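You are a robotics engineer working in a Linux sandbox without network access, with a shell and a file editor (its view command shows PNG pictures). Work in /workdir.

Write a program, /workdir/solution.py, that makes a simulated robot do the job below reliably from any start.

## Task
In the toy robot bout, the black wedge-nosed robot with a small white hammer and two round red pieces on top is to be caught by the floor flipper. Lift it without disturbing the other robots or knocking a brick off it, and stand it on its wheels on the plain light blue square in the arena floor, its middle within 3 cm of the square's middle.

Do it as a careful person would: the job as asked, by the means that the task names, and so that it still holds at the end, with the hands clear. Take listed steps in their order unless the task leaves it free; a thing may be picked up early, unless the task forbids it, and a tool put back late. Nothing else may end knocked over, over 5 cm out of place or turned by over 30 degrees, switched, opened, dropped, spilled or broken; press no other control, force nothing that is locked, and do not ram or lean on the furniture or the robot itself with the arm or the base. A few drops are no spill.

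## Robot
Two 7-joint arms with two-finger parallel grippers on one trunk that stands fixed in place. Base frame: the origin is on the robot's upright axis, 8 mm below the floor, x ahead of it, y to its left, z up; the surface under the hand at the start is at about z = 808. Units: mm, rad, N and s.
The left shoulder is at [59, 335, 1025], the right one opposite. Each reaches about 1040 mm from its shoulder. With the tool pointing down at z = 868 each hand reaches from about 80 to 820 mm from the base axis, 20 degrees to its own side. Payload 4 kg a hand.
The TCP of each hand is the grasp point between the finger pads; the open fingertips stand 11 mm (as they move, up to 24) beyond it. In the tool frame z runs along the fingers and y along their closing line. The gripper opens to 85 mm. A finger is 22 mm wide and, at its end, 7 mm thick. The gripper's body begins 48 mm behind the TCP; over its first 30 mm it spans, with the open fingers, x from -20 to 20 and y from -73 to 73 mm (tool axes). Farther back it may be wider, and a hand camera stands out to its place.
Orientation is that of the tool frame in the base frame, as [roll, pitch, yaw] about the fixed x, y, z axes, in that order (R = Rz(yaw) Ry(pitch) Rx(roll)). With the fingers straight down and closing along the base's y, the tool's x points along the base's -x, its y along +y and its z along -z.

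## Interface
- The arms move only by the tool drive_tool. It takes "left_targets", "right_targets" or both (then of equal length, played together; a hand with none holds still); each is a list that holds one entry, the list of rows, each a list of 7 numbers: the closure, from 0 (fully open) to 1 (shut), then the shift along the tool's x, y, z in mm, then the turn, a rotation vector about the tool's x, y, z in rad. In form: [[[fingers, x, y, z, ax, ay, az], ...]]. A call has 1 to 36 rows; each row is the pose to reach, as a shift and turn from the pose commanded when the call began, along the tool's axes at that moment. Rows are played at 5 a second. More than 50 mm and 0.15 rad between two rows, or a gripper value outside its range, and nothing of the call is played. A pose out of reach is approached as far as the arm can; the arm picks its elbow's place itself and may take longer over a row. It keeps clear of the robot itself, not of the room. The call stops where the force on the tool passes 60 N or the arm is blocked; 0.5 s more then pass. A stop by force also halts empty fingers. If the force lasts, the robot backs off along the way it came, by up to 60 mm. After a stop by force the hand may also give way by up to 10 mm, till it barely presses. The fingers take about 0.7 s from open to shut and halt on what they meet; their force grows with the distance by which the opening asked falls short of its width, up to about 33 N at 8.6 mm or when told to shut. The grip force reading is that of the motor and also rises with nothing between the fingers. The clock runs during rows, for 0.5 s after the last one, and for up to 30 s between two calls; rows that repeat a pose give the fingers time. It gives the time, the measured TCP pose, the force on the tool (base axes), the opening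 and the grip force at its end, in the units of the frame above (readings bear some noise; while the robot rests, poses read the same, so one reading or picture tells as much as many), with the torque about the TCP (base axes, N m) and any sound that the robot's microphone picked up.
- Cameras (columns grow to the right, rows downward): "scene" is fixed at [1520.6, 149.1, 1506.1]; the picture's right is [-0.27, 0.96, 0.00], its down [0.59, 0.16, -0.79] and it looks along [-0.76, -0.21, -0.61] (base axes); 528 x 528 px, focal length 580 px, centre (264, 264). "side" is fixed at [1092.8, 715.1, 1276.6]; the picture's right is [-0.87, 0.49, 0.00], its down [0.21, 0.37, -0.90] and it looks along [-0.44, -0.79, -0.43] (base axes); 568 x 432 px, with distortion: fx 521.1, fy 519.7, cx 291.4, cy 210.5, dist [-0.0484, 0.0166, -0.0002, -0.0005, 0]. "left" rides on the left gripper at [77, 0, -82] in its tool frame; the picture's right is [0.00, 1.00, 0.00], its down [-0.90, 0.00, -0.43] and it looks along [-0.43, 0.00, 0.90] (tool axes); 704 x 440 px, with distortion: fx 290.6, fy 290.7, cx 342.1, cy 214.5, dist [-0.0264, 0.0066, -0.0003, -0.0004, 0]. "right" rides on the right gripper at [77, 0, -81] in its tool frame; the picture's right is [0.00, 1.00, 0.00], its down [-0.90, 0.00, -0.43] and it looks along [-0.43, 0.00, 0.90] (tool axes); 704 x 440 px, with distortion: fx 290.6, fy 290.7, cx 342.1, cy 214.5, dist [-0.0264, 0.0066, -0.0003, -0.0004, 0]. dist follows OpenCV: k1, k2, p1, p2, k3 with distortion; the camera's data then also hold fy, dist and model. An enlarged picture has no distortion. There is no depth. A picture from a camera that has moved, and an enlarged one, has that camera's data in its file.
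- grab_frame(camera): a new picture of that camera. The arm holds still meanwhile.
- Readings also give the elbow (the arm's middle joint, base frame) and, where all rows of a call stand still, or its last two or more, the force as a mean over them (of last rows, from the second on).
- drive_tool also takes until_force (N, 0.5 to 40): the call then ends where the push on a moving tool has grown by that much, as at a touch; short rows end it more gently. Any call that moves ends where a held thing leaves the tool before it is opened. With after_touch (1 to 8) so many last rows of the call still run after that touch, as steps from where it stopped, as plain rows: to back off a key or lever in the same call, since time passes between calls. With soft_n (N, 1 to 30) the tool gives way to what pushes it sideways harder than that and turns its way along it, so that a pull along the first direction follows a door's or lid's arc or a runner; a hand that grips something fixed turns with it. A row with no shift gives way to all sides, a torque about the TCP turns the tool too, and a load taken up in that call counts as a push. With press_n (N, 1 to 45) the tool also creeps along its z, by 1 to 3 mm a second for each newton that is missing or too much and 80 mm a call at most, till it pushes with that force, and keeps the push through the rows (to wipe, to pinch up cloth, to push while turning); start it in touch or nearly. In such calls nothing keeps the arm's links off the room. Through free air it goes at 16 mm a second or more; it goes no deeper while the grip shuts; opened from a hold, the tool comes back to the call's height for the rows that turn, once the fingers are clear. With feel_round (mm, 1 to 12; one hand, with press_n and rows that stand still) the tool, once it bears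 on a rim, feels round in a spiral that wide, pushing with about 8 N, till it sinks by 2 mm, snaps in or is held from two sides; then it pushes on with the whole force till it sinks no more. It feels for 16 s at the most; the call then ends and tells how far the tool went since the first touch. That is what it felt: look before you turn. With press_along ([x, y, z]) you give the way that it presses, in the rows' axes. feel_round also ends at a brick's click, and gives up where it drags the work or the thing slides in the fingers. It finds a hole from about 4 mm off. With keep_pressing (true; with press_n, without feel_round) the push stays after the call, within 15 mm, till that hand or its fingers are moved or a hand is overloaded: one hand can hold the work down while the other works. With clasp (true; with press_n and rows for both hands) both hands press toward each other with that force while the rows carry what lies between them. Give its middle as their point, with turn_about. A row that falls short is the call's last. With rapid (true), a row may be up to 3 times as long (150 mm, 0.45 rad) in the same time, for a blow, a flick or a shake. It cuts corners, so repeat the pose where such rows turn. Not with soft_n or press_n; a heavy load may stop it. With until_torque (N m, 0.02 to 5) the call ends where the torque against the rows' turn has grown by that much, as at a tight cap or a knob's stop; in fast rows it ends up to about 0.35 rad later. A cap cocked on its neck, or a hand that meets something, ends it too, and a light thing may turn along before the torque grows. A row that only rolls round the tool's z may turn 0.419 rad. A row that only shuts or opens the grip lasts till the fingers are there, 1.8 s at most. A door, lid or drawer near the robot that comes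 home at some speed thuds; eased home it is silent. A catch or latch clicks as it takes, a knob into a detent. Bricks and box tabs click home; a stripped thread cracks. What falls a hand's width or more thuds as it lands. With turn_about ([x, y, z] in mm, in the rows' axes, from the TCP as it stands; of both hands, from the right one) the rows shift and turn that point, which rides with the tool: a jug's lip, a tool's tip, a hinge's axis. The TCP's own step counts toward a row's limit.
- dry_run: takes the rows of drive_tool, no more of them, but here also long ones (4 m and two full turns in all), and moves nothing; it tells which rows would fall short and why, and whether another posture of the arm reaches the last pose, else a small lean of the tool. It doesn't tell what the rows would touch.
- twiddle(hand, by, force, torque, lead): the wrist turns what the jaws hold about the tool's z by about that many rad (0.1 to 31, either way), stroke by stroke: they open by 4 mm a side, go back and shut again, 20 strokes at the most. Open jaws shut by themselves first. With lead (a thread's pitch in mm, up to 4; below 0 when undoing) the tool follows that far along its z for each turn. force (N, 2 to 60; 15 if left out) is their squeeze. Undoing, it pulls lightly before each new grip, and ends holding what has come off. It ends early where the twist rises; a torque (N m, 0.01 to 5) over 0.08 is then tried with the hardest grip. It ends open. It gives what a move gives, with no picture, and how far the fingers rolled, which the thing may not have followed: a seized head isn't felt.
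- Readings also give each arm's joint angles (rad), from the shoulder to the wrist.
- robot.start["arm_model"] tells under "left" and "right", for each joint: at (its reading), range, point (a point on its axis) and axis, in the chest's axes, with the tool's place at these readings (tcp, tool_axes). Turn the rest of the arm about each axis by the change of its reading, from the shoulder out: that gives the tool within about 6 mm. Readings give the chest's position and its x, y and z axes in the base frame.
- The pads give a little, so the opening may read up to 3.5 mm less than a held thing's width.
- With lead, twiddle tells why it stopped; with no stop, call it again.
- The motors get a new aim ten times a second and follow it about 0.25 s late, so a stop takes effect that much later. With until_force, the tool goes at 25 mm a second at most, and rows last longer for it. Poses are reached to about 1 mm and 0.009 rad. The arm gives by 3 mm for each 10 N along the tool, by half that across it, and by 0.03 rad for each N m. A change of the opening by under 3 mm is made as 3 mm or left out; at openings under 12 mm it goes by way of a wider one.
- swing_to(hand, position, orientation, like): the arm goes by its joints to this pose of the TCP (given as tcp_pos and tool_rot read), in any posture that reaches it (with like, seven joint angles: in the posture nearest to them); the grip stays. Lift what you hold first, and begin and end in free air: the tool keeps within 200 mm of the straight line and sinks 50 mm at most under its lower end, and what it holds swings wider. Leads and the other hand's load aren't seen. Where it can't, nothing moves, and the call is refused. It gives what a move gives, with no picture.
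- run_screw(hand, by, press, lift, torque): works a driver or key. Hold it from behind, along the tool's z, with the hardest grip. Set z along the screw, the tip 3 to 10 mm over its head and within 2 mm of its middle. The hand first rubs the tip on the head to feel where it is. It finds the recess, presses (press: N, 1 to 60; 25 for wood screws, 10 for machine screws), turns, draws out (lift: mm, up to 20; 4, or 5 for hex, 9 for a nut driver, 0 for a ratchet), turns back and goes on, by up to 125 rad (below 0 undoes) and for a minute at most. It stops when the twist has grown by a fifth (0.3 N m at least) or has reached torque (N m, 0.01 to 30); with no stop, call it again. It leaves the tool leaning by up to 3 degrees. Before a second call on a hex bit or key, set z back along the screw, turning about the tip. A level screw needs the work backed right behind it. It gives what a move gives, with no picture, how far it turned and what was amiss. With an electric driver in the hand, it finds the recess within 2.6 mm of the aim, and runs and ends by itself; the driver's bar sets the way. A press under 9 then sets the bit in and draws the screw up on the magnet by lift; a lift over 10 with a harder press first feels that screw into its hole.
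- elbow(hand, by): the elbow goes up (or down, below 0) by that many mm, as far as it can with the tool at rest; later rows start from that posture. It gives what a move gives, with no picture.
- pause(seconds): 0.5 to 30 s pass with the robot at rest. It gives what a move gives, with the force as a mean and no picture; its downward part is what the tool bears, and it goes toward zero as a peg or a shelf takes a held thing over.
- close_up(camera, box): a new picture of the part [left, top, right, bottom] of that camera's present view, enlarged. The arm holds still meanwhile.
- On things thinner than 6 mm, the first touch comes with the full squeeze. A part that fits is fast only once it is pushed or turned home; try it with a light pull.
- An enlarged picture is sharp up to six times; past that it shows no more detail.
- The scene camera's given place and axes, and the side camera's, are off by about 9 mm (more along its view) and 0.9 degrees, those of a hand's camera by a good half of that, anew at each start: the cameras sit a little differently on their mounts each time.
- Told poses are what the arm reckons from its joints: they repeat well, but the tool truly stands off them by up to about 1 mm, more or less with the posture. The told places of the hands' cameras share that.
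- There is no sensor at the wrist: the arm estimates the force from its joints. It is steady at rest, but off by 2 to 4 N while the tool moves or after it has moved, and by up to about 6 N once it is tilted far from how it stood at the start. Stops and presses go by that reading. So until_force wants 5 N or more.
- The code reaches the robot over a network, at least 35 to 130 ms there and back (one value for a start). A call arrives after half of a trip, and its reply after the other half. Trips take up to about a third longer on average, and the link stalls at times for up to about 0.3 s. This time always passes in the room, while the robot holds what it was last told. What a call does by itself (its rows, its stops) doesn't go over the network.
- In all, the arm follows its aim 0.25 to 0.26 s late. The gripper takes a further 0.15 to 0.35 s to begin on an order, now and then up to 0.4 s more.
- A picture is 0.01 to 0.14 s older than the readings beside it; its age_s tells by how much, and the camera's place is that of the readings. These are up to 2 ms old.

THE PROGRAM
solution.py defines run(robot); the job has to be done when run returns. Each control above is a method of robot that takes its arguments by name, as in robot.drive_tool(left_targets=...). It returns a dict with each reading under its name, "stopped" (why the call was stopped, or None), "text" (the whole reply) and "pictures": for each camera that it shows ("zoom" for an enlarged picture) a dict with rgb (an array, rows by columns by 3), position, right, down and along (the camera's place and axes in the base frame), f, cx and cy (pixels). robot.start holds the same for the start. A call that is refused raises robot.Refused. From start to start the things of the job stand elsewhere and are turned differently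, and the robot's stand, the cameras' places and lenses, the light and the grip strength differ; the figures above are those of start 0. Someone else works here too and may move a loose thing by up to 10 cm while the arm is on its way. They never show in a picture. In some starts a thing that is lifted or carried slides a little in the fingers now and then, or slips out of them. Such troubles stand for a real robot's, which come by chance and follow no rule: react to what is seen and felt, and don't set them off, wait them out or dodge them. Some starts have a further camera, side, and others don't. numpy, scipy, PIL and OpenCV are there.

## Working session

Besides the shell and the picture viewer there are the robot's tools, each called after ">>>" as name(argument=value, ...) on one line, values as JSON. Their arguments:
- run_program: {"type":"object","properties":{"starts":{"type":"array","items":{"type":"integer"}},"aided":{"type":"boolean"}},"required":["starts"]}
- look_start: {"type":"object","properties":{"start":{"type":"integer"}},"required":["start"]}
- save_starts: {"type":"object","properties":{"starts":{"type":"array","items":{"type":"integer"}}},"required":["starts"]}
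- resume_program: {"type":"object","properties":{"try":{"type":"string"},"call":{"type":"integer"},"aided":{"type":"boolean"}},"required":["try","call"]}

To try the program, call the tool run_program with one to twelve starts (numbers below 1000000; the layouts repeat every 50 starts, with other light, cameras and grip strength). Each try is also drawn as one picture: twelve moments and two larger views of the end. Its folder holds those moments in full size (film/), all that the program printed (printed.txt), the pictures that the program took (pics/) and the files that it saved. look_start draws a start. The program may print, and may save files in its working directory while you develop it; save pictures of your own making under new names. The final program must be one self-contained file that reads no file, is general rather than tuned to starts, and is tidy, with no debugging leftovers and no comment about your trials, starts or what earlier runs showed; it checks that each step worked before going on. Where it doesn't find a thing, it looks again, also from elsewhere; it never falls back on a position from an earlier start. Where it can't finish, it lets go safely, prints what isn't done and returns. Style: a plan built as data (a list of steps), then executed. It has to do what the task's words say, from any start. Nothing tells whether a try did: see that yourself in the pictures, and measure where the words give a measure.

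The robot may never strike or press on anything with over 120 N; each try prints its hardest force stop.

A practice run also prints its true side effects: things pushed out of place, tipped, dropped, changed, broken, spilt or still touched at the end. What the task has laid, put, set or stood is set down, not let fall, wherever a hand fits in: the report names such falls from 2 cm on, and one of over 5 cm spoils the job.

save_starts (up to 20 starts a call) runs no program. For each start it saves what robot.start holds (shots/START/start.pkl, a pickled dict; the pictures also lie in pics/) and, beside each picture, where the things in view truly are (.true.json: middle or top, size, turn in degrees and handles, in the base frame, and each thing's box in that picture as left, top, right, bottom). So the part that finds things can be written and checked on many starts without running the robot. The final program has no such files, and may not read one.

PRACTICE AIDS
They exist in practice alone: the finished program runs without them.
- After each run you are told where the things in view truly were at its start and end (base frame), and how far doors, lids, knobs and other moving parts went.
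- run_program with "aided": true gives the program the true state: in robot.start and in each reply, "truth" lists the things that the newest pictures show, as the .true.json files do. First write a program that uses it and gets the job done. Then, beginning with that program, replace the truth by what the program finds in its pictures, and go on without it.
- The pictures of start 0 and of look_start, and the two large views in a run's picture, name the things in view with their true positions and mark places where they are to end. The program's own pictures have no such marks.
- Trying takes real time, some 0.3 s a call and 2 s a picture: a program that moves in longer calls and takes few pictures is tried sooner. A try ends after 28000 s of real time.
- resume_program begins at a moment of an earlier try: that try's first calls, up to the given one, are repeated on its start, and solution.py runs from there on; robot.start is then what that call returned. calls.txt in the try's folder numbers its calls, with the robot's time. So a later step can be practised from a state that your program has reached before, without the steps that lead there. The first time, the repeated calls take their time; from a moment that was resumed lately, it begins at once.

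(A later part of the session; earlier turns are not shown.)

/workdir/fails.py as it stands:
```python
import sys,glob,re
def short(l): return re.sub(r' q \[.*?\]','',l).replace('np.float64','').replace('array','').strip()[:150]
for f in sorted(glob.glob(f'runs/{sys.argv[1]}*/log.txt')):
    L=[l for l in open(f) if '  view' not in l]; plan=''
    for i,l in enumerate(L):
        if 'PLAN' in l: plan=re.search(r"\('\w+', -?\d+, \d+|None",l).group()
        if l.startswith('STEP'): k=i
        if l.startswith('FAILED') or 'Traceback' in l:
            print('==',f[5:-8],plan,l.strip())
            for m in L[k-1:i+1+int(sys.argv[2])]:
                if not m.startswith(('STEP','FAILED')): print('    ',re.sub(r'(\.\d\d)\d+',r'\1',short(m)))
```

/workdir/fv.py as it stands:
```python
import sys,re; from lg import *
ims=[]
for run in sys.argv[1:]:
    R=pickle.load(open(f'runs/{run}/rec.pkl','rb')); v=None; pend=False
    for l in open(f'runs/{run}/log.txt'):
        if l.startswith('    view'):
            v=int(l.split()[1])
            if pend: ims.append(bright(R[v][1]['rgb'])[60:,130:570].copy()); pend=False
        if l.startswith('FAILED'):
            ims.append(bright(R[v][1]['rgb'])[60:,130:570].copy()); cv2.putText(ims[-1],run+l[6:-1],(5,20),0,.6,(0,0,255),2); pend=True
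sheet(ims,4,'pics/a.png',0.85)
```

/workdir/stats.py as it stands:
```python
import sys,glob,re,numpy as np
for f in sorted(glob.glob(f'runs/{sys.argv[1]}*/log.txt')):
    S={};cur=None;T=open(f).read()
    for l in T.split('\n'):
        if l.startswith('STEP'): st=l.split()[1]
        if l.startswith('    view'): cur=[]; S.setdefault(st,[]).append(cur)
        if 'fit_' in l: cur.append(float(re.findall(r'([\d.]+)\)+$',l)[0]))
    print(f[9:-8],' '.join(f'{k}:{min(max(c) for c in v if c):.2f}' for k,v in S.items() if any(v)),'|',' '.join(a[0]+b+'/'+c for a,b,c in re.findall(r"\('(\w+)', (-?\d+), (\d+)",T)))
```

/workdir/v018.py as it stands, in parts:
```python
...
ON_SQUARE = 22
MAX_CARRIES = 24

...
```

```bash
cd /workdir && python stats.py 019; python fails.py 019 0; grep -A1 "STEP grip" runs/019_start119/log.txt | grep -o " w [0-9. ]*" | tr '\n' ';'; python fv.py 019_start119
```

```text
start119 find:0.93 calibrate:0.96 measure:0.90 look:0.95 line:0.86 lower:0.79 lift:0.43 see:0.89 carry:0.79 let:0.93 | r90/30 r90/30 l0/45 l0/45 l0/45 l0/45 l0/45 l0/45
start123 find:0.86 calibrate:0.96 measure:0.90 look:0.89 line:0.79 lower:0.84 lift:0.86 carry:0.85 see:0.93 | r90/51 l0/35
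== 019_start119 ('right', 90, 30 FAILED carry the toy
     fit_pose 0.0 (([ 863.83, -304.52,  815.2 ,   -1.64]), (0.80))
     #54 dr right t 82.5 tcp [840.4, -243.8, 858.9] F [1.3, 0.8, -1.5] w 64.1 0.1 STOP stopped in row 10 (right hand): the held thing left the tool; the co
== 019_start119 ('right', 90, 30 FAILED carry the toy
     fit_pose 0.0 (([ 837.9 , -232.02,  815.69,   -1.15]), (0.82))
     #102 dr right t 149.4 tcp [825.9, -189.7, 858.9] F [0.8, 0.1, -0.2] w 64.4 0.7 STOP stopped in row 6 (right hand): the held thing left the tool; the c
== 019_start119 ('left', 0, 45 FAILED carry the toy
     fit_pose 0.0 (([ 823.36, -201.28,  839.16,   -0.72]), (0.87))
     #132 dr left t 193.9 tcp [863.5, -83.4, 861.3] F [1.0, 0.4, -1.4] w 64.4 0.1 STOP stopped in row 17 (left hand): the held thing left the tool; the com
== 019_start119 ('left', 0, 45 FAILED carry the toy
     fit_pose 0.0 (([888.78, -11.98, 839.3 ,  -0.46]), (0.79))
     #163 dr left t 231.4 tcp [910.8, 55.6, 859.9] F [-0.5, -1.1, -1.7] w 64.4 0.1 STOP stopped in row 9 (left hand): the held thing left the tool; the com
== 019_start119 ('left', 0, 45 FAILED carry the toy
     fit_pose 0.0 (([879.95,  50.25, 838.32,  -0.39]), (0.86))
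     #191 dr left t 265.1 tcp [919.8, 116.3, 860.3] F [-0.1, 0.1, -2.0] w 64.4 0.1 STOP stopped in row 10 (left hand): the held thing left the tool; the co
== 019_start119 ('left', 0, 45 FAILED lift the toy
     #211 dr left t 289.4 tcp [906.1, 104.0, 823.4] F [1.9, -1.3, -0.7] w 76.0 31.4
     #213 dr left t 293.8 tcp [905.6, 104.2, 860.0] F [0.9, -0.9, -1.4] w 72.4 31.5
     fit_pose 0.0 (([911.73, 106.27, 837.23,   0.07]), (0.14))
     fit_pose 0.1 (([911.98, 104.41, 817.56,   0.1 ]), (0.43))
== 019_start119 ('left', 0, 45 FAILED carry the toy
     fit_pose 0.0 (([912.07, 104.06, 840.1 ,   0.12]), (0.86))
     #246 dr left t 332.8 tcp [936.5, 141.4, 860.7] F [0.5, -0.3, 0.0] w 64.4 0.1 STOP stopped in row 7 (left hand): the held thing left the tool; the comm
 w 78.8 31.8 ; w 78.8 31.5 ; w 76.0 31.9 ; w 76.0 31.7 ; w 76.0 31.9 ; w 76.0 31.4 ; w 76.0 32.2 ; w 76.0 31.7 ;
```

View /workdir/pics/a.png

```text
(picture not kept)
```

```bash
cd /workdir && sed -i 's/^MAX_CARRIES = 24/MAX_CARRIES = 32/' final.py && cp final.py solution.py && python -m py_compile solution.py && diff v018.py solution.py; grep -nE "open\(|pickle|truth|print\(|#" solution.py; md5sum solution.py final.py
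```

```text
127c127
< MAX_CARRIES = 24
---
> MAX_CARRIES = 32
17:# ------------------------------------------------------------------------------------- geometry
70:# --------------------------------------------------------------------------------------- models
72:# The toy: x toward its nose, y to its left, z above the ground.
86:# The arena, from the square's middle: x away from the robot, y to its left.
96:# The robot. For clearances a hand is a set of balls (x, y, z, radius) in the tool frame.
112:# A grip puts the pads' lower corner at a point of the toy, which moves to the toy's left by drift for each
113:# degree of tilt over EASY_TILT, so that the finger clears the tail. The hand comes in along a heading and
114:# is rolled by lean (degrees, in the toy's frame). Risk weighs the distance that the toy is carried so: the
115:# grips across its sides are deep, those along it shallow.
152:# --------------------------------------------------------------------------------------- vision
358:# ------------------------------------------------------------------------------------- planning
481:# ---------------------------------------------------------------------------------------- robot
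597:# ------------------------------------------------------------------------------------------ job
646:    # Getting ready and finding things.
739:    # Carrying.
749:                print("No hand can take the toy from where it stands.")
753:                print(f"Could not {failed.what}: letting go and looking again.")
757:                print(f"Could not {stuck.what}.")
855:        print(f"The wedge robot stands {length((job.toy - job.square)[:2]):.0f} mm from the square's middle.")
857:    print(f"The job is not done: {trouble}.")
861:        print(f"The hands may not be clear: {refusal}")
496e1130d3a8bdd9d721c53d40f2930f  solution.py
496e1130d3a8bdd9d721c53d40f2930f  final.py
```

>>> run_program(starts=[30,31,32,33,34,35,36,37,38,39])

```text
start 30: the program ran to its end; ended at 189 s after 128 calls; force stops 0; side effects: none; picture: runs/020_start30/film.png
truly, at the start (base frame, mm): black wedge toy robot middle [851.0, -183.0, 822.0], turned -92.0 degrees; blue floor flipper square top [924.0, 306.0, 800.0], turned -93.0 degrees; yellow armour brick middle [575.0, 156.0, 841.0], turned -23.0 degrees; grey flywheel middle [616.0, 139.0, 844.0], turned to 0.0 degrees (shut 0.0, open 360.0); red spinner toy robot rear wheels middle [579.0, 155.0, 811.0], turned to 0.0 degrees (shut 0.0, open 360.0); red spinner toy robot middle [607.0, 143.0, 821.0], turned -23.0 degrees; thin black rod middle [619.0, 272.0, 802.0], turned -93.0 degrees; red spinner toy robot front wheels middle [619.0, 138.0, 811.0], turned to 0.0 degrees (shut 0.0, open 360.0); blue armour brick middle [561.0, -41.0, 841.0], turned 22.0 degrees; green flipper toy robot rear wheels middle [565.0, -40.0, 811.0], turned to -0.0 degrees (shut 0.0, open 360.0); green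 flipper toy robot middle [599.0, -26.0, 819.0], turned 22.0 degrees; grey scoop of the green robot middle [615.0, -19.0, 824.0], turned to -0.0 degrees (shut 0.0, open 70.0); green flipper toy robot front wheels middle [606.0, -23.0, 811.0], turned to -0.0 degrees (shut 0.0, open 360.0); blue armour brick middle [516.0, -412.0, 841.0], turned 7.0 degrees; white flipper toy robot middle [556.0, -407.0, 819.0], turned 7.0 degrees; white flipper toy robot rear wheels middle [520.0, -411.0, 811.0], turned to -0.0 degrees (shut 0.0, open 360.0)
truly, at the end (base frame, mm): black wedge toy robot middle [923.0, 306.0, 822.0], turned 12.0 degrees; blue floor flipper square top [924.0, 306.0, 800.0], turned -93.0 degrees; blue armour brick middle [516.0, -412.0, 841.0], turned 7.0 degrees; grey scoop of the white robot middle [573.0, -405.0, 824.0], turned to -0.0 degrees (shut 0.0, open 70.0); white flipper toy robot middle [556.0, -407.0, 819.0], turned 7.0 degrees; white flipper toy robot rear wheels middle [520.0, -411.0, 811.0], turned to -0.0 degrees (shut 0.0, open 360.0); white flipper toy robot front wheels middle [563.0, -406.0, 811.0], turned to -0.0 degrees (shut 0.0, open 360.0); trophy cup middle [494.0, -736.0, 852.0], turned -103.0 degrees; sponge middle [697.0, -385.0, 816.0]; dial middle [793.0, -470.0, 847.0], turned to 0.0 degrees (shut 0.0, open 355.0); kitchen timer middle [793.0, -470.0, 817.0], turned -83.0 degrees; bout bell middle [796.0, -601.0, 826.0], turned -93.0 degrees; thin black rod middle [619.0, 272.0, 802.0], turned -93.0 degrees; red score dial middle [506.0, -864.0, 817.0], turned to 0.0 degrees (shut 0.0, open 200.0); yellow armour brick middle [575.0, 156.0, 841.0], turned -23.0 degrees
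truly, parts that move: grey flywheel turns from 0 (shut) to 360 (open) degrees: 0 at the start, 0 to 0 on the way, 0 at the end; red spinner toy robot rear wheels turns from 0 (shut) to 360 (open) degrees: 0 at the start, 0 to 0 on the way, 0 at the end; red spinner toy robot front wheels turns from 0 (shut) to 360 (open) degrees: 0 at the start, 0 to 0 on the way, 0 at the end; green flipper toy robot rear wheels turns from 0 (shut) to 360 (open) degrees: -0 at the start, -0 to -0 on the way, -0 at the end; grey scoop of the green robot turns from 0 (shut) to 70 (open) degrees: -0 at the start, -0 to -0 on the way, -0 at the end; green flipper toy robot front wheels turns from 0 (shut) to 360 (open) degrees: -0 at the start, -0 to -0 on the way, -0 at the end; white flipper toy robot rear wheels turns from 0 (shut) to 360 (open) degrees: -0 at the start, -0 to -0 on the way, -0 at the end; grey scoop of the white robot turns from 0 (shut) to 70 (open) degrees: -0 at the start, -0 to -0 on the way, -0 at the end
Could not lift the toy: letting go and looking again.
Could not carry the toy: letting go and looking again.
The wedge robot stands 2 mm from the square's middle.

start 31: the program ran to its end; ended at 197 s after 137 calls; force stops 0; side effects: none; picture: runs/020_start31/film.png
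truly, at the start (base frame, mm): black wedge toy robot middle [927.0, -288.0, 832.0], turned -95.0 degrees; blue floor flipper square top [995.0, 215.0, 810.0], turned -96.0 degrees; yellow armour brick middle [637.0, 86.0, 852.0], turned -26.0 degrees; red spinner toy robot rear wheels middle [641.0, 84.0, 821.0], turned to 0.0 degrees (shut 0.0, open 360.0); grey flywheel middle [677.0, 67.0, 854.0], turned to 0.0 degrees (shut 0.0, open 360.0); red spinner toy robot middle [669.0, 71.0, 831.0], turned -26.0 degrees; thin black rod middle [688.0, 199.0, 812.0], turned -96.0 degrees; red spinner toy robot front wheels middle [680.0, 65.0, 821.0], turned to 0.0 degrees (shut 0.0, open 360.0); blue armour brick middle [543.0, -477.0, 852.0], turned 4.0 degrees; white flipper toy robot rear wheels middle [547.0, -477.0, 821.0], turned to -0.0 degrees (shut 0.0, open 360.0); trophy cup middle [502.0, -800.0, 863.0], turned -106.0 degrees; blue armour brick middle [612.0, -110.0, 852.0], turned 19.0 degrees; white flipper toy robot middle [584.0, -475.0, 829.0], turned 4.0 degrees; green flipper toy robot rear wheels middle [615.0, -109.0, 821.0], turned to -0.0 degrees (shut 0.0, open 360.0); grey scoop of the white robot middle [601.0, -474.0, 834.0], turned to -0.0 degrees (shut 0.0, open 70.0); green flipper toy robot middle [650.0, -97.0, 829.0], turned 19.0 degrees
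truly, at the end (base frame, mm): black wedge toy robot middle [994.0, 215.0, 832.0], turned -6.0 degrees; blue floor flipper square top [995.0, 215.0, 810.0], turned -96.0 degrees; blue armour brick middle [543.0, -477.0, 852.0], turned 4.0 degrees; grey scoop of the white robot middle [601.0, -474.0, 834.0], turned to -0.0 degrees (shut 0.0, open 70.0); white flipper toy robot middle [584.0, -475.0, 829.0], turned 4.0 degrees; sponge middle [726.0, -462.0, 826.0]; dial middle [816.0, -553.0, 858.0], turned to 0.0 degrees (shut 0.0, open 355.0); trophy cup middle [502.0, -800.0, 863.0], turned -106.0 degrees; kitchen timer middle [816.0, -553.0, 827.0], turned -86.0 degrees; bout bell middle [812.0, -683.0, 836.0], turned -96.0 degrees; thin black rod middle [688.0, 199.0, 812.0], turned -96.0 degrees
truly, parts that move: red spinner toy robot rear wheels turns from 0 (shut) to 360 (open) degrees: 0 at the start, 0 to 0 on the way, 0 at the end; grey flywheel turns from 0 (shut) to 360 (open) degrees: 0 at the start, 0 to 0 on the way, 0 at the end; red spinner toy robot front wheels turns from 0 (shut) to 360 (open) degrees: 0 at the start, 0 to 0 on the way, 0 at the end; white flipper toy robot rear wheels turns from 0 (shut) to 360 (open) degrees: -0 at the start, -0 to -0 on the way, -0 at the end; green flipper toy robot rear wheels turns from 0 (shut) to 360 (open) degrees: -0 at the start, -0 to -0 on the way, -0 at the end; grey scoop of the white robot turns from 0 (shut) to 70 (open) degrees: -0 at the start, -0 to -0 on the way, -0 at the end; dial turns from 0 (shut) to 355 (open) degrees: 0 at the start, 0 to 0 on the way, 0 at the end; bell plunger slides from 0 (shut) to 6 (open) mm: -0 at the start, -0 to -0 on the way, -0 at the end
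Could not carry the toy: letting go and looking again.
The wedge robot stands 1 mm from the square's middle.

start 32: the program ran to its end; ended at 170 s after 112 calls; force stops 0; side effects: none; picture: runs/020_start32/film.png
truly, at the start (base frame, mm): black wedge toy robot middle [933.0, -211.0, 819.0], turned -84.0 degrees; blue floor flipper square top [937.0, 305.0, 797.0], turned -85.0 degrees; yellow armour brick middle [612.0, 109.0, 839.0], turned -15.0 degrees; grey flywheel middle [654.0, 98.0, 841.0], turned to 0.0 degrees (shut 0.0, open 360.0); red spinner toy robot rear wheels middle [616.0, 108.0, 809.0], turned to 0.0 degrees (shut 0.0, open 360.0); thin black rod middle [640.0, 230.0, 799.0], turned -85.0 degrees; red spinner toy robot middle [646.0, 100.0, 818.0], turned -15.0 degrees; red spinner toy robot front wheels middle [658.0, 97.0, 809.0], turned to 0.0 degrees (shut 0.0, open 360.0); blue armour brick middle [625.0, -88.0, 839.0], turned 30.0 degrees; green flipper toy robot rear wheels middle [628.0, -86.0, 809.0], turned to -0.0 degrees (shut 0.0, open 360.0); green flipper toy robot middle [660.0, -68.0, 816.0], turned 30.0 degrees; grey scoop of the green robot middle [675.0, -59.0, 822.0], turned to -0.0 degrees (shut 0.0, open 70.0); green flipper toy robot front wheels middle [667.0, -64.0, 809.0], turned to -0.0 degrees (shut 0.0, open 360.0); blue armour brick middle [630.0, -462.0, 839.0], turned 15.0 degrees
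truly, at the end (base frame, mm): black wedge toy robot middle [937.0, 306.0, 819.0], turned 20.0 degrees; blue floor flipper square top [937.0, 305.0, 797.0], turned -85.0 degrees; blue armour brick middle [630.0, -462.0, 839.0], turned 15.0 degrees; white flipper toy robot rear wheels middle [634.0, -461.0, 809.0], turned to -0.0 degrees (shut 0.0, open 360.0); white flipper toy robot middle [670.0, -451.0, 816.0], turned 15.0 degrees; grey scoop of the white robot middle [686.0, -447.0, 822.0], turned to -0.0 degrees (shut 0.0, open 70.0); white flipper toy robot front wheels middle [676.0, -449.0, 809.0], turned to -0.0 degrees (shut 0.0, open 360.0); trophy cup middle [653.0, -786.0, 850.0], turned -95.0 degrees; sponge middle [806.0, -411.0, 813.0]; thin black rod middle [640.0, 230.0, 799.0], turned -85.0 degrees; dial middle [912.0, -482.0, 845.0], turned to 0.0 degrees (shut 0.0, open 355.0)
truly, parts that move: grey flywheel turns from 0 (shut) to 360 (open) degrees: 0 at the start, 0 to 0 on the way, 0 at the end; red spinner toy robot rear wheels turns from 0 (shut) to 360 (open) degrees: 0 at the start, 0 to 0 on the way, 0 at the end; red spinner toy robot front wheels turns from 0 (shut) to 360 (open) degrees: 0 at the start, 0 to 0 on the way, 0 at the end; green flipper toy robot rear wheels turns from 0 (shut) to 360 (open) degrees: -0 at the start, -0 to -0 on the way, -0 at the end; grey scoop of the green robot turns from 0 (shut) to 70 (open) degrees: -0 at the start, -0 to -0 on the way, -0 at the end; green flipper toy robot front wheels turns from 0 (shut) to 360 (open) degrees: -0 at the start, -0 to -0 on the way, -0 at the end; white flipper toy robot rear wheels turns from 0 (shut) to 360 (open) degrees: -0 at the start, -0 to -0 on the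 way, -0 at the end; grey scoop of the white robot turns from 0 (shut) to 70 (open) degrees: -0 at the start, -0 to -0 on the way, -0 at the end
The wedge robot stands 2 mm from the square's middle.

start 33: the program ran to its end; ended at 193 s after 137 calls; force stops 0; side effects: none; picture: runs/020_start33/film.png
truly, at the start (base frame, mm): black wedge toy robot middle [862.0, -168.0, 827.0], turned -84.0 degrees; blue floor flipper square top [910.0, 378.0, 805.0], turned -85.0 degrees; yellow armour brick middle [584.0, 182.0, 846.0], turned -15.0 degrees; grey flywheel middle [627.0, 171.0, 849.0], turned to 0.0 degrees (shut 0.0, open 360.0); red spinner toy robot rear wheels middle [588.0, 181.0, 816.0], turned to 0.0 degrees (shut 0.0, open 360.0); red spinner toy robot middle [618.0, 173.0, 826.0], turned -15.0 degrees; thin black rod middle [612.0, 302.0, 807.0], turned -85.0 degrees; red spinner toy robot front wheels middle [631.0, 170.0, 816.0], turned to 0.0 degrees (shut 0.0, open 360.0); blue armour brick middle [598.0, -15.0, 846.0], turned 30.0 degrees; grey scoop of the green robot middle [648.0, 14.0, 829.0], turned to -0.0 degrees (shut 0.0, open 70.0); green flipper toy robot middle [633.0, 5.0, 824.0], turned 30.0 degrees; green flipper toy robot front wheels middle [639.0, 9.0, 816.0], turned to -0.0 degrees (shut 0.0, open 360.0); green flipper toy robot rear wheels middle [601.0, -13.0, 816.0], turned to -0.0 degrees (shut 0.0, open 360.0); blue armour brick middle [603.0, -389.0, 846.0], turned 15.0 degrees; white flipper toy robot rear wheels middle [607.0, -388.0, 816.0], turned to -0.0 degrees (shut 0.0, open 360.0); trophy cup middle [626.0, -713.0, 857.0], turned -95.0 degrees
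truly, at the end (base frame, mm): black wedge toy robot middle [908.0, 378.0, 827.0], turned 20.0 degrees; blue floor flipper square top [910.0, 378.0, 805.0], turned -85.0 degrees; blue armour brick middle [603.0, -389.0, 846.0], turned 15.0 degrees; white flipper toy robot rear wheels middle [607.0, -388.0, 816.0], turned to -0.0 degrees (shut 0.0, open 360.0); white flipper toy robot middle [643.0, -378.0, 824.0], turned 15.0 degrees; grey scoop of the white robot middle [659.0, -374.0, 829.0], turned to -0.0 degrees (shut 0.0, open 70.0); trophy cup middle [626.0, -713.0, 857.0], turned -95.0 degrees; white flipper toy robot front wheels middle [649.0, -376.0, 816.0], turned to -0.0 degrees (shut 0.0, open 360.0); thin black rod middle [612.0, 302.0, 807.0], turned -85.0 degrees; sponge middle [779.0, -338.0, 821.0]; yellow armour brick middle [584.0, 182.0, 846.0], turned -15.0 degrees; red score dial middle [655.0, -838.0, 822.0], turned to 0.0 degrees (shut 0.0, open 200.0); grey flywheel middle [627.0, 171.0, 849.0], turned to 0.0 degrees (shut 0.0, open 360.0); dial middle [885.0, -409.0, 852.0], turned to 0.0 degrees (shut 0.0, open 355.0); red spinner toy robot rear wheels middle [588.0, 181.0, 816.0], turned to 0.0 degrees (shut 0.0, open 360.0); red spinner toy robot middle [618.0, 173.0, 826.0], turned -15.0 degrees
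truly, parts that move: grey flywheel turns from 0 (shut) to 360 (open) degrees: 0 at the start, 0 to 0 on the way, 0 at the end; red spinner toy robot rear wheels turns from 0 (shut) to 360 (open) degrees: 0 at the start, 0 to 0 on the way, 0 at the end; red spinner toy robot front wheels turns from 0 (shut) to 360 (open) degrees: 0 at the start, 0 to 0 on the way, 0 at the end; grey scoop of the green robot turns from 0 (shut) to 70 (open) degrees: -0 at the start, -0 to -0 on the way, -0 at the end; green flipper toy robot front wheels turns from 0 (shut) to 360 (open) degrees: -0 at the start, -0 to -0 on the way, -0 at the end; green flipper toy robot rear wheels turns from 0 (shut) to 360 (open) degrees: -0 at the start, -0 to -0 on the way, -0 at the end; white flipper toy robot rear wheels turns from 0 (shut) to 360 (open) degrees: -0 at the start, -0 to -0 on the way, -0 at the end; grey scoop of the white robot turns from 0 (shut) to 70 (open) degrees: -0 at the start, -0 to -0 on the way, -0 at the end
Could not carry the toy: letting go and looking again.
The wedge robot stands 1 mm from the square's middle.

start 34: the program ran to its end; ended at 162 s after 104 calls; force stops 0; side effects: none; picture: runs/020_start34/film.png
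truly, at the start (base frame, mm): black wedge toy robot middle [929.0, -162.0, 819.0], turned -88.0 degrees; blue floor flipper square top [935.0, 377.0, 797.0], turned -89.0 degrees; yellow armour brick middle [598.0, 202.0, 839.0], turned -19.0 degrees; grey flywheel middle [640.0, 188.0, 841.0], turned to 0.0 degrees (shut 0.0, open 360.0); red spinner toy robot rear wheels middle [602.0, 201.0, 809.0], turned to 0.0 degrees (shut 0.0, open 360.0); red spinner toy robot middle [631.0, 191.0, 818.0], turned -19.0 degrees; trophy cup middle [584.0, -694.0, 850.0], turned -99.0 degrees; blue armour brick middle [581.0, -369.0, 839.0], turned 11.0 degrees; red spinner toy robot front wheels middle [644.0, 187.0, 809.0], turned to 0.0 degrees (shut 0.0, open 360.0); blue armour brick middle [599.0, 4.0, 839.0], turned 26.0 degrees; thin black rod middle [633.0, 320.0, 799.0], turned -89.0 degrees; white flipper toy robot rear wheels middle [585.0, -368.0, 809.0], turned to -0.0 degrees (shut 0.0, open 360.0); green flipper toy robot middle [636.0, 22.0, 816.0], turned 26.0 degrees; grey scoop of the green robot middle [651.0, 30.0, 822.0], turned to -0.0 degrees (shut 0.0, open 70.0); white flipper toy robot middle [621.0, -361.0, 816.0], turned 11.0 degrees; green flipper toy robot front wheels middle [642.0, 25.0, 809.0], turned to -0.0 degrees (shut 0.0, open 360.0)
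truly, at the end (base frame, mm): black wedge toy robot middle [935.0, 377.0, 819.0], turned 16.0 degrees; blue floor flipper square top [935.0, 377.0, 797.0], turned -89.0 degrees; blue armour brick middle [581.0, -369.0, 839.0], turned 11.0 degrees; trophy cup middle [584.0, -694.0, 850.0], turned -99.0 degrees; white flipper toy robot rear wheels middle [585.0, -368.0, 809.0], turned to -0.0 degrees (shut 0.0, open 360.0); white flipper toy robot middle [621.0, -361.0, 816.0], turned 11.0 degrees; grey scoop of the white robot middle [638.0, -358.0, 822.0], turned to -0.0 degrees (shut 0.0, open 70.0); white flipper toy robot front wheels middle [628.0, -360.0, 809.0], turned to -0.0 degrees (shut 0.0, open 360.0); thin black rod middle [633.0, 320.0, 799.0], turned -89.0 degrees; sponge middle [760.0, -330.0, 813.0]; bell plunger middle [875.0, -537.0, 858.0], slid to -0.0 (shut 0.0, open 6.0); yellow armour brick middle [598.0, 202.0, 839.0], turned -19.0 degrees; red score dial middle [604.0, -821.0, 814.0], turned to 0.0 degrees (shut 0.0, open 200.0); dial middle [862.0, -407.0, 845.0], turned to 0.0 degrees (shut 0.0, open 355.0); grey flywheel middle [640.0, 188.0, 841.0], turned to 0.0 degrees (shut 0.0, open 360.0); red spinner toy robot rear wheels middle [602.0, 201.0, 809.0], turned to 0.0 degrees (shut 0.0, open 360.0)
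truly, parts that move: grey flywheel turns from 0 (shut) to 360 (open) degrees: 0 at the start, 0 to 0 on the way, 0 at the end; red spinner toy robot rear wheels turns from 0 (shut) to 360 (open) degrees: 0 at the start, 0 to 0 on the way, 0 at the end; red spinner toy robot front wheels turns from 0 (shut) to 360 (open) degrees: 0 at the start, 0 to 0 on the way, 0 at the end; white flipper toy robot rear wheels turns from 0 (shut) to 360 (open) degrees: -0 at the start, -0 to -0 on the way, -0 at the end; grey scoop of the green robot turns from 0 (shut) to 70 (open) degrees: -0 at the start, -0 to -0 on the way, -0 at the end; green flipper toy robot front wheels turns from 0 (shut) to 360 (open) degrees: -0 at the start, -0 to -0 on the way, -0 at the end; grey scoop of the white robot turns from 0 (shut) to 70 (open) degrees: -0 at the start, -0 to -0 on the way, -0 at the end; white flipper toy robot front wheels turns from 0 (shut) to 360 (open) degrees: -0 at the start, -0 to -0 on the way, -0 at the end
The wedge robot stands 1 mm from the square's middle.

start 35: the program ran to its end; ended at 169 s after 111 calls; force stops 0; side effects: none; picture: runs/020_start35/film.png
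truly, at the start (base frame, mm): black wedge toy robot middle [841.0, -58.0, 813.0], turned -88.0 degrees; blue floor flipper square top [904.0, 403.0, 791.0], turned -89.0 degrees; trophy cup middle [535.0, -662.0, 844.0], turned -99.0 degrees; yellow armour brick middle [564.0, 233.0, 833.0], turned -19.0 degrees; grey flywheel middle [606.0, 219.0, 835.0], turned to 0.0 degrees (shut 0.0, open 360.0); red spinner toy robot rear wheels middle [568.0, 232.0, 802.0], turned to 0.0 degrees (shut 0.0, open 360.0); thin black rod middle [602.0, 351.0, 793.0], turned -89.0 degrees; red spinner toy robot middle [597.0, 222.0, 812.0], turned -19.0 degrees; red spinner toy robot front wheels middle [610.0, 217.0, 802.0], turned to 0.0 degrees (shut 0.0, open 360.0); red score dial middle [554.0, -789.0, 808.0], turned to 0.0 degrees (shut 0.0, open 200.0); blue armour brick middle [538.0, -337.0, 833.0], turned 11.0 degrees; white flipper toy robot rear wheels middle [542.0, -337.0, 802.0], turned to -0.0 degrees (shut 0.0, open 360.0); white flipper toy robot middle [578.0, -330.0, 810.0], turned 11.0 degrees; grey scoop of the white robot middle [595.0, -327.0, 815.0], turned to -0.0 degrees (shut 0.0, open 70.0); white flipper toy robot front wheels middle [585.0, -329.0, 802.0], turned to -0.0 degrees (shut 0.0, open 360.0); blue armour brick middle [562.0, 35.0, 833.0], turned 26.0 degrees
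truly, at the end (base frame, mm): black wedge toy robot middle [904.0, 403.0, 813.0], turned 1.0 degrees; blue floor flipper square top [904.0, 403.0, 791.0], turned -89.0 degrees; trophy cup middle [535.0, -662.0, 844.0], turned -99.0 degrees; blue armour brick middle [538.0, -337.0, 833.0], turned 11.0 degrees; white flipper toy robot middle [578.0, -330.0, 810.0], turned 11.0 degrees; grey scoop of the white robot middle [595.0, -327.0, 815.0], turned to -0.0 degrees (shut 0.0, open 70.0); white flipper toy robot rear wheels middle [542.0, -337.0, 802.0], turned to -0.0 degrees (shut 0.0, open 360.0); thin black rod middle [602.0, 351.0, 793.0], turned -89.0 degrees; white flipper toy robot front wheels middle [585.0, -329.0, 802.0], turned to -0.0 degrees (shut 0.0, open 360.0); bell plunger middle [829.0, -510.0, 852.0], slid to -0.0 (shut 0.0, open 6.0); yellow armour brick middle [564.0, 233.0, 833.0], turned -19.0 degrees; red score dial middle [554.0, -789.0, 808.0], turned to 0.0 degrees (shut 0.0, open 200.0); sponge middle [717.0, -301.0, 807.0]; dial middle [818.0, -380.0, 839.0], turned to 0.0 degrees (shut 0.0, open 355.0); grey flywheel middle [606.0, 219.0, 835.0], turned to 0.0 degrees (shut 0.0, open 360.0); bout bell middle [829.0, -510.0, 817.0], turned -89.0 degrees
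truly, parts that move: grey flywheel turns from 0 (shut) to 360 (open) degrees: 0 at the start, 0 to 0 on the way, 0 at the end; red spinner toy robot rear wheels turns from 0 (shut) to 360 (open) degrees: 0 at the start, 0 to 0 on the way, 0 at the end; red spinner toy robot front wheels turns from 0 (shut) to 360 (open) degrees: 0 at the start, 0 to 0 on the way, 0 at the end; red score dial turns from 0 (shut) to 200 (open) degrees: 0 at the start, 0 to 0 on the way, 0 at the end; white flipper toy robot rear wheels turns from 0 (shut) to 360 (open) degrees: -0 at the start, -0 to -0 on the way, -0 at the end; grey scoop of the white robot turns from 0 (shut) to 70 (open) degrees: -0 at the start, -0 to -0 on the way, -0 at the end; white flipper toy robot front wheels turns from 0 (shut) to 360 (open) degrees: -0 at the start, -0 to -0 on the way, -0 at the end; blue score dial turns from 0 (shut) to 200 (open) degrees: 0 at the start, 0 to 0 on the way, 0 at the end
The wedge robot stands 1 mm from the square's middle.

start 36: the program ran to its end; ended at 162 s after 109 calls; force stops 0; side effects: none; picture: runs/020_start36/film.png
truly, at the start (base frame, mm): black wedge toy robot middle [864.0, -150.0, 819.0], turned -88.0 degrees; blue floor flipper square top [937.0, 343.0, 797.0], turned -89.0 degrees; blue armour brick middle [596.0, -26.0, 839.0], turned 26.0 degrees; green flipper toy robot rear wheels middle [599.0, -24.0, 809.0], turned to -0.0 degrees (shut 0.0, open 360.0); blue armour brick middle [573.0, -399.0, 839.0], turned 11.0 degrees; green flipper toy robot middle [633.0, -8.0, 816.0], turned 26.0 degrees; white flipper toy robot middle [613.0, -391.0, 816.0], turned 11.0 degrees; white flipper toy robot rear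 wheels middle [576.0, -398.0, 809.0], turned to -0.0 degrees (shut 0.0, open 360.0); grey scoop of the white robot middle [629.0, -388.0, 822.0], turned to -0.0 degrees (shut 0.0, open 70.0); grey scoop of the green robot middle [648.0, -1.0, 822.0], turned to -0.0 degrees (shut 0.0, open 70.0); green flipper toy robot front wheels middle [639.0, -5.0, 809.0], turned to -0.0 degrees (shut 0.0, open 360.0); white flipper toy robot front wheels middle [620.0, -390.0, 809.0], turned to -0.0 degrees (shut 0.0, open 360.0); yellow armour brick middle [598.0, 172.0, 839.0], turned -19.0 degrees; red spinner toy robot rear wheels middle [602.0, 171.0, 809.0], turned to 0.0 degrees (shut 0.0, open 360.0); grey flywheel middle [639.0, 157.0, 841.0], turned to 0.0 degrees (shut 0.0, open 360.0); sponge middle [752.0, -362.0, 814.0]
truly, at the end (base frame, mm): black wedge toy robot middle [936.0, 343.0, 819.0], turned 1.0 degrees; blue floor flipper square top [937.0, 343.0, 797.0], turned -89.0 degrees; blue armour brick middle [573.0, -399.0, 839.0], turned 11.0 degrees; white flipper toy robot rear wheels middle [576.0, -398.0, 809.0], turned to -0.0 degrees (shut 0.0, open 360.0); white flipper toy robot middle [613.0, -391.0, 816.0], turned 11.0 degrees; grey scoop of the white robot middle [629.0, -388.0, 822.0], turned to -0.0 degrees (shut 0.0, open 70.0); white flipper toy robot front wheels middle [620.0, -390.0, 809.0], turned to -0.0 degrees (shut 0.0, open 360.0); trophy cup middle [571.0, -724.0, 850.0], turned -99.0 degrees; sponge middle [752.0, -362.0, 814.0]; thin black rod middle [635.0, 290.0, 799.0], turned -89.0 degrees; dial middle [853.0, -441.0, 845.0], turned to 0.0 degrees (shut 0.0, open 355.0); kitchen timer middle [853.0, -441.0, 815.0], turned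 -79.0 degrees; bout bell middle [864.0, -571.0, 823.0], turned -89.0 degrees; red score dial middle [590.0, -851.0, 814.0], turned to 0.0 degrees (shut 0.0, open 200.0); yellow armour brick middle [598.0, 172.0, 839.0], turned -19.0 degrees
truly, parts that move: green flipper toy robot rear wheels turns from 0 (shut) to 360 (open) degrees: -0 at the start, -0 to -0 on the way, -0 at the end; white flipper toy robot rear wheels turns from 0 (shut) to 360 (open) degrees: -0 at the start, -0 to -0 on the way, -0 at the end; grey scoop of the white robot turns from 0 (shut) to 70 (open) degrees: -0 at the start, -0 to -0 on the way, -0 at the end; grey scoop of the green robot turns from 0 (shut) to 70 (open) degrees: -0 at the start, -0 to -0 on the way, -0 at the end; green flipper toy robot front wheels turns from 0 (shut) to 360 (open) degrees: -0 at the start, -0 to -0 on the way, -0 at the end; white flipper toy robot front wheels turns from 0 (shut) to 360 (open) degrees: -0 at the start, -0 to -0 on the way, -0 at the end; red spinner toy robot rear wheels turns from 0 (shut) to 360 (open) degrees: 0 at the start, 0 to 0 on the way, 0 at the end; grey flywheel turns from 0 (shut) to 360 (open) degrees: 0 at the start, 0 to 0 on the way, 0 at the end
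The wedge robot stands 1 mm from the square's middle.

start 37: the program ran to its end; ended at 161 s after 100 calls; force stops 0; side effects: none; picture: runs/020_start37/film.png
truly, at the start (base frame, mm): black wedge toy robot middle [888.0, -165.0, 819.0], turned -90.0 degrees; blue floor flipper square top [896.0, 372.0, 797.0], turned -91.0 degrees; yellow armour brick middle [551.0, 211.0, 839.0], turned -21.0 degrees; grey flywheel middle [593.0, 195.0, 841.0], turned to 0.0 degrees (shut 0.0, open 360.0); blue armour brick middle [544.0, 13.0, 839.0], turned 24.0 degrees; blue armour brick middle [509.0, -359.0, 839.0], turned 9.0 degrees; red spinner toy robot rear wheels middle [555.0, 210.0, 809.0], turned to 0.0 degrees (shut 0.0, open 360.0); red spinner toy robot middle [584.0, 199.0, 818.0], turned -21.0 degrees; thin black rod middle [592.0, 328.0, 799.0], turned -91.0 degrees; green flipper toy robot rear wheels middle [547.0, 15.0, 809.0], turned to -0.0 degrees (shut 0.0, open 360.0); red spinner toy robot front wheels middle [596.0, 194.0, 809.0], turned to 0.0 degrees (shut 0.0, open 360.0); white flipper toy robot middle [550.0, -352.0, 816.0], turned 9.0 degrees; white flipper toy robot rear wheels middle [513.0, -358.0, 809.0], turned to -0.0 degrees (shut 0.0, open 360.0); grey scoop of the white robot middle [566.0, -350.0, 822.0], turned to -0.0 degrees (shut 0.0, open 70.0); green flipper toy robot middle [581.0, 30.0, 816.0], turned 24.0 degrees; white flipper toy robot front wheels middle [557.0, -351.0, 809.0], turned to -0.0 degrees (shut 0.0, open 360.0)
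truly, at the end (base frame, mm): black wedge toy robot middle [895.0, 371.0, 819.0], turned 14.0 degrees; blue floor flipper square top [896.0, 372.0, 797.0], turned -91.0 degrees; blue armour brick middle [509.0, -359.0, 839.0], turned 9.0 degrees; trophy cup middle [497.0, -683.0, 850.0], turned -101.0 degrees; grey scoop of the white robot middle [566.0, -350.0, 822.0], turned to -0.0 degrees (shut 0.0, open 70.0); white flipper toy robot middle [550.0, -352.0, 816.0], turned 9.0 degrees; white flipper toy robot rear wheels middle [513.0, -358.0, 809.0], turned to -0.0 degrees (shut 0.0, open 360.0); white flipper toy robot front wheels middle [557.0, -351.0, 809.0], turned to -0.0 degrees (shut 0.0, open 360.0); thin black rod middle [592.0, 328.0, 799.0], turned -91.0 degrees; dial middle [788.0, -409.0, 845.0], turned to 0.0 degrees (shut 0.0, open 355.0); sponge middle [689.0, -327.0, 813.0]; bout bell middle [795.0, -539.0, 823.0], turned -91.0 degrees; kitchen timer middle [788.0, -409.0, 814.0], turned -81.0 degrees; yellow armour brick middle [551.0, 211.0, 839.0], turned -21.0 degrees; red score dial middle [513.0, -811.0, 814.0], turned to 0.0 degrees (shut 0.0, open 200.0); grey flywheel middle [593.0, 195.0, 841.0], turned to 0.0 degrees (shut 0.0, open 360.0)
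truly, parts that move: grey flywheel turns from 0 (shut) to 360 (open) degrees: 0 at the start, 0 to 0 on the way, 0 at the end; red spinner toy robot rear wheels turns from 0 (shut) to 360 (open) degrees: 0 at the start, 0 to 0 on the way, 0 at the end; green flipper toy robot rear wheels turns from 0 (shut) to 360 (open) degrees: -0 at the start, -0 to -0 on the way, -0 at the end; red spinner toy robot front wheels turns from 0 (shut) to 360 (open) degrees: 0 at the start, 0 to 0 on the way, 0 at the end; white flipper toy robot rear wheels turns from 0 (shut) to 360 (open) degrees: -0 at the start, -0 to -0 on the way, -0 at the end; grey scoop of the white robot turns from 0 (shut) to 70 (open) degrees: -0 at the start, -0 to -0 on the way, -0 at the end; white flipper toy robot front wheels turns from 0 (shut) to 360 (open) degrees: -0 at the start, -0 to -0 on the way, -0 at the end; grey scoop of the green robot turns from 0 (shut) to 70 (open) degrees: -0 at the start, -0 to -0 on the way, -0 at the end
The wedge robot stands 1 mm from the square's middle.

start 38: the program ran to its end; ended at 158 s after 101 calls; force stops 0; side effects: none; picture: runs/020_start38/film.png
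truly, at the start (base frame, mm): black wedge toy robot middle [982.0, -224.0, 825.0], turned -83.0 degrees; blue floor flipper square top [943.0, 288.0, 803.0], turned -84.0 degrees; blue armour brick middle [635.0, -109.0, 844.0], turned 31.0 degrees; green flipper toy robot rear wheels middle [638.0, -107.0, 814.0], turned to -0.0 degrees (shut 0.0, open 360.0); yellow armour brick middle [619.0, 89.0, 844.0], turned -14.0 degrees; green flipper toy robot middle [670.0, -88.0, 822.0], turned 31.0 degrees; thin black rod middle [646.0, 209.0, 805.0], turned -84.0 degrees; red spinner toy robot rear wheels middle [623.0, 88.0, 814.0], turned to 0.0 degrees (shut 0.0, open 360.0); grey scoop of the green robot middle [685.0, -79.0, 827.0], turned to -0.0 degrees (shut 0.0, open 70.0); green flipper toy robot front wheels middle [676.0, -84.0, 814.0], turned to -0.0 degrees (shut 0.0, open 360.0); grey flywheel middle [662.0, 78.0, 847.0], turned to 0.0 degrees (shut 0.0, open 360.0); red spinner toy robot middle [653.0, 80.0, 824.0], turned -14.0 degrees; red spinner toy robot front wheels middle [666.0, 77.0, 814.0], turned to 0.0 degrees (shut 0.0, open 360.0); blue armour brick middle [644.0, -482.0, 844.0], turned 16.0 degrees
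truly, at the end (base frame, mm): black wedge toy robot middle [941.0, 287.0, 825.0], turned 21.0 degrees; blue floor flipper square top [943.0, 288.0, 803.0], turned -84.0 degrees; blue armour brick middle [644.0, -482.0, 844.0], turned 16.0 degrees; white flipper toy robot middle [683.0, -471.0, 822.0], turned 16.0 degrees; grey scoop of the white robot middle [700.0, -466.0, 827.0], turned to -0.0 degrees (shut 0.0, open 70.0); sponge middle [819.0, -429.0, 819.0]; trophy cup middle [670.0, -806.0, 855.0], turned -94.0 degrees; thin black rod middle [646.0, 209.0, 805.0], turned -84.0 degrees
truly, parts that move: green flipper toy robot rear wheels turns from 0 (shut) to 360 (open) degrees: -0 at the start, -0 to -0 on the way, -0 at the end; red spinner toy robot rear wheels turns from 0 (shut) to 360 (open) degrees: 0 at the start, 0 to 0 on the way, 0 at the end; grey scoop of the green robot turns from 0 (shut) to 70 (open) degrees: -0 at the start, -0 to -0 on the way, -0 at the end; green flipper toy robot front wheels turns from 0 (shut) to 360 (open) degrees: -0 at the start, -0 to -0 on the way, -0 at the end; grey flywheel turns from 0 (shut) to 360 (open) degrees: 0 at the start, 0 to 0 on the way, 0 at the end; red spinner toy robot front wheels turns from 0 (shut) to 360 (open) degrees: 0 at the start, 0 to 0 on the way, 0 at the end; white flipper toy robot rear wheels turns from 0 (shut) to 360 (open) degrees: -0 at the start, -0 to -0 on the way, -0 at the end; grey scoop of the white robot turns from 0 (shut) to 70 (open) degrees: -0 at the start, -0 to -0 on the way, -0 at the end
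The wedge robot stands 1 mm from the square's middle.

start 39: the program ran to its end; ended at 276 s after 194 calls; force stops 0; side effects: none; picture: runs/020_start39/film.png
truly, at the start (base frame, mm): black wedge toy robot middle [948.0, -60.0, 821.0], turned -84.0 degrees; blue floor flipper square top [902.0, 430.0, 799.0], turned -85.0 degrees; yellow armour brick middle [575.0, 236.0, 841.0], turned -15.0 degrees; grey flywheel middle [618.0, 224.0, 844.0], turned to 0.0 degrees (shut 0.0, open 360.0); red spinner toy robot rear wheels middle [579.0, 235.0, 811.0], turned to 0.0 degrees (shut 0.0, open 360.0); red spinner toy robot middle [609.0, 227.0, 821.0], turned -15.0 degrees; red spinner toy robot front wheels middle [622.0, 223.0, 811.0], turned to 0.0 degrees (shut 0.0, open 360.0); thin black rod middle [604.0, 356.0, 801.0], turned -85.0 degrees; blue armour brick middle [587.0, 38.0, 841.0], turned 30.0 degrees; grey scoop of the green robot middle [638.0, 67.0, 824.0], turned to -0.0 degrees (shut 0.0, open 70.0); green flipper toy robot middle [623.0, 59.0, 819.0], turned 30.0 degrees; green flipper toy robot rear wheels middle [591.0, 40.0, 811.0], turned to -0.0 degrees (shut 0.0, open 360.0); green flipper toy robot front wheels middle [629.0, 62.0, 811.0], turned to -0.0 degrees (shut 0.0, open 360.0); blue armour brick middle [590.0, -335.0, 841.0], turned 15.0 degrees; white flipper toy robot rear wheels middle [593.0, -334.0, 811.0], turned to -0.0 degrees (shut 0.0, open 360.0); white flipper toy robot middle [629.0, -325.0, 819.0], turned 15.0 degrees
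truly, at the end (base frame, mm): black wedge toy robot middle [902.0, 430.0, 821.0], turned 20.0 degrees; blue floor flipper square top [902.0, 430.0, 799.0], turned -85.0 degrees; trophy cup middle [610.0, -659.0, 852.0], turned -95.0 degrees; blue armour brick middle [590.0, -335.0, 841.0], turned 15.0 degrees; white flipper toy robot rear wheels middle [593.0, -334.0, 811.0], turned to -0.0 degrees (shut 0.0, open 360.0); thin black rod middle [604.0, 356.0, 801.0], turned -85.0 degrees; white flipper toy robot middle [629.0, -325.0, 819.0], turned 15.0 degrees; grey scoop of the white robot middle [646.0, -320.0, 824.0], turned to -0.0 degrees (shut 0.0, open 70.0); white flipper toy robot front wheels middle [636.0, -323.0, 811.0], turned to -0.0 degrees (shut 0.0, open 360.0); yellow armour brick middle [575.0, 236.0, 841.0], turned -15.0 degrees; red score dial middle [638.0, -785.0, 816.0], turned to 0.0 degrees (shut 0.0, open 200.0); grey flywheel middle [618.0, 224.0, 844.0], turned to 0.0 degrees (shut 0.0, open 360.0); red spinner toy robot rear wheels middle [579.0, 235.0, 811.0], turned to 0.0 degrees (shut 0.0, open 360.0); red spinner toy robot middle [609.0, 227.0, 821.0], turned -15.0 degrees; red spinner toy robot front wheels middle [622.0, 223.0, 811.0], turned to 0.0 degrees (shut 0.0, open 360.0); sponge middle [766.0, -286.0, 816.0]
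truly, parts that move: grey flywheel turns from 0 (shut) to 360 (open) degrees: 0 at the start, 0 to 0 on the way, 0 at the end; red spinner toy robot rear wheels turns from 0 (shut) to 360 (open) degrees: 0 at the start, 0 to 0 on the way, 0 at the end; red spinner toy robot front wheels turns from 0 (shut) to 360 (open) degrees: 0 at the start, 0 to 0 on the way, 0 at the end; grey scoop of the green robot turns from 0 (shut) to 70 (open) degrees: -0 at the start, -0 to -0 on the way, -0 at the end; green flipper toy robot rear wheels turns from 0 (shut) to 360 (open) degrees: -0 at the start, -0 to -0 on the way, -0 at the end; green flipper toy robot front wheels turns from 0 (shut) to 360 (open) degrees: -0 at the start, -0 to -0 on the way, -0 at the end; white flipper toy robot rear wheels turns from 0 (shut) to 360 (open) degrees: -0 at the start, -0 to -0 on the way, -0 at the end; grey scoop of the white robot turns from 0 (shut) to 70 (open) degrees: -0 at the start, -0 to -0 on the way, -0 at the end
Could not carry the toy: letting go and looking again.
Could not carry the toy: letting go and looking again.
Could not carry the toy: letting go and looking again.
The wedge robot stands 1 mm from the square's middle.
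```

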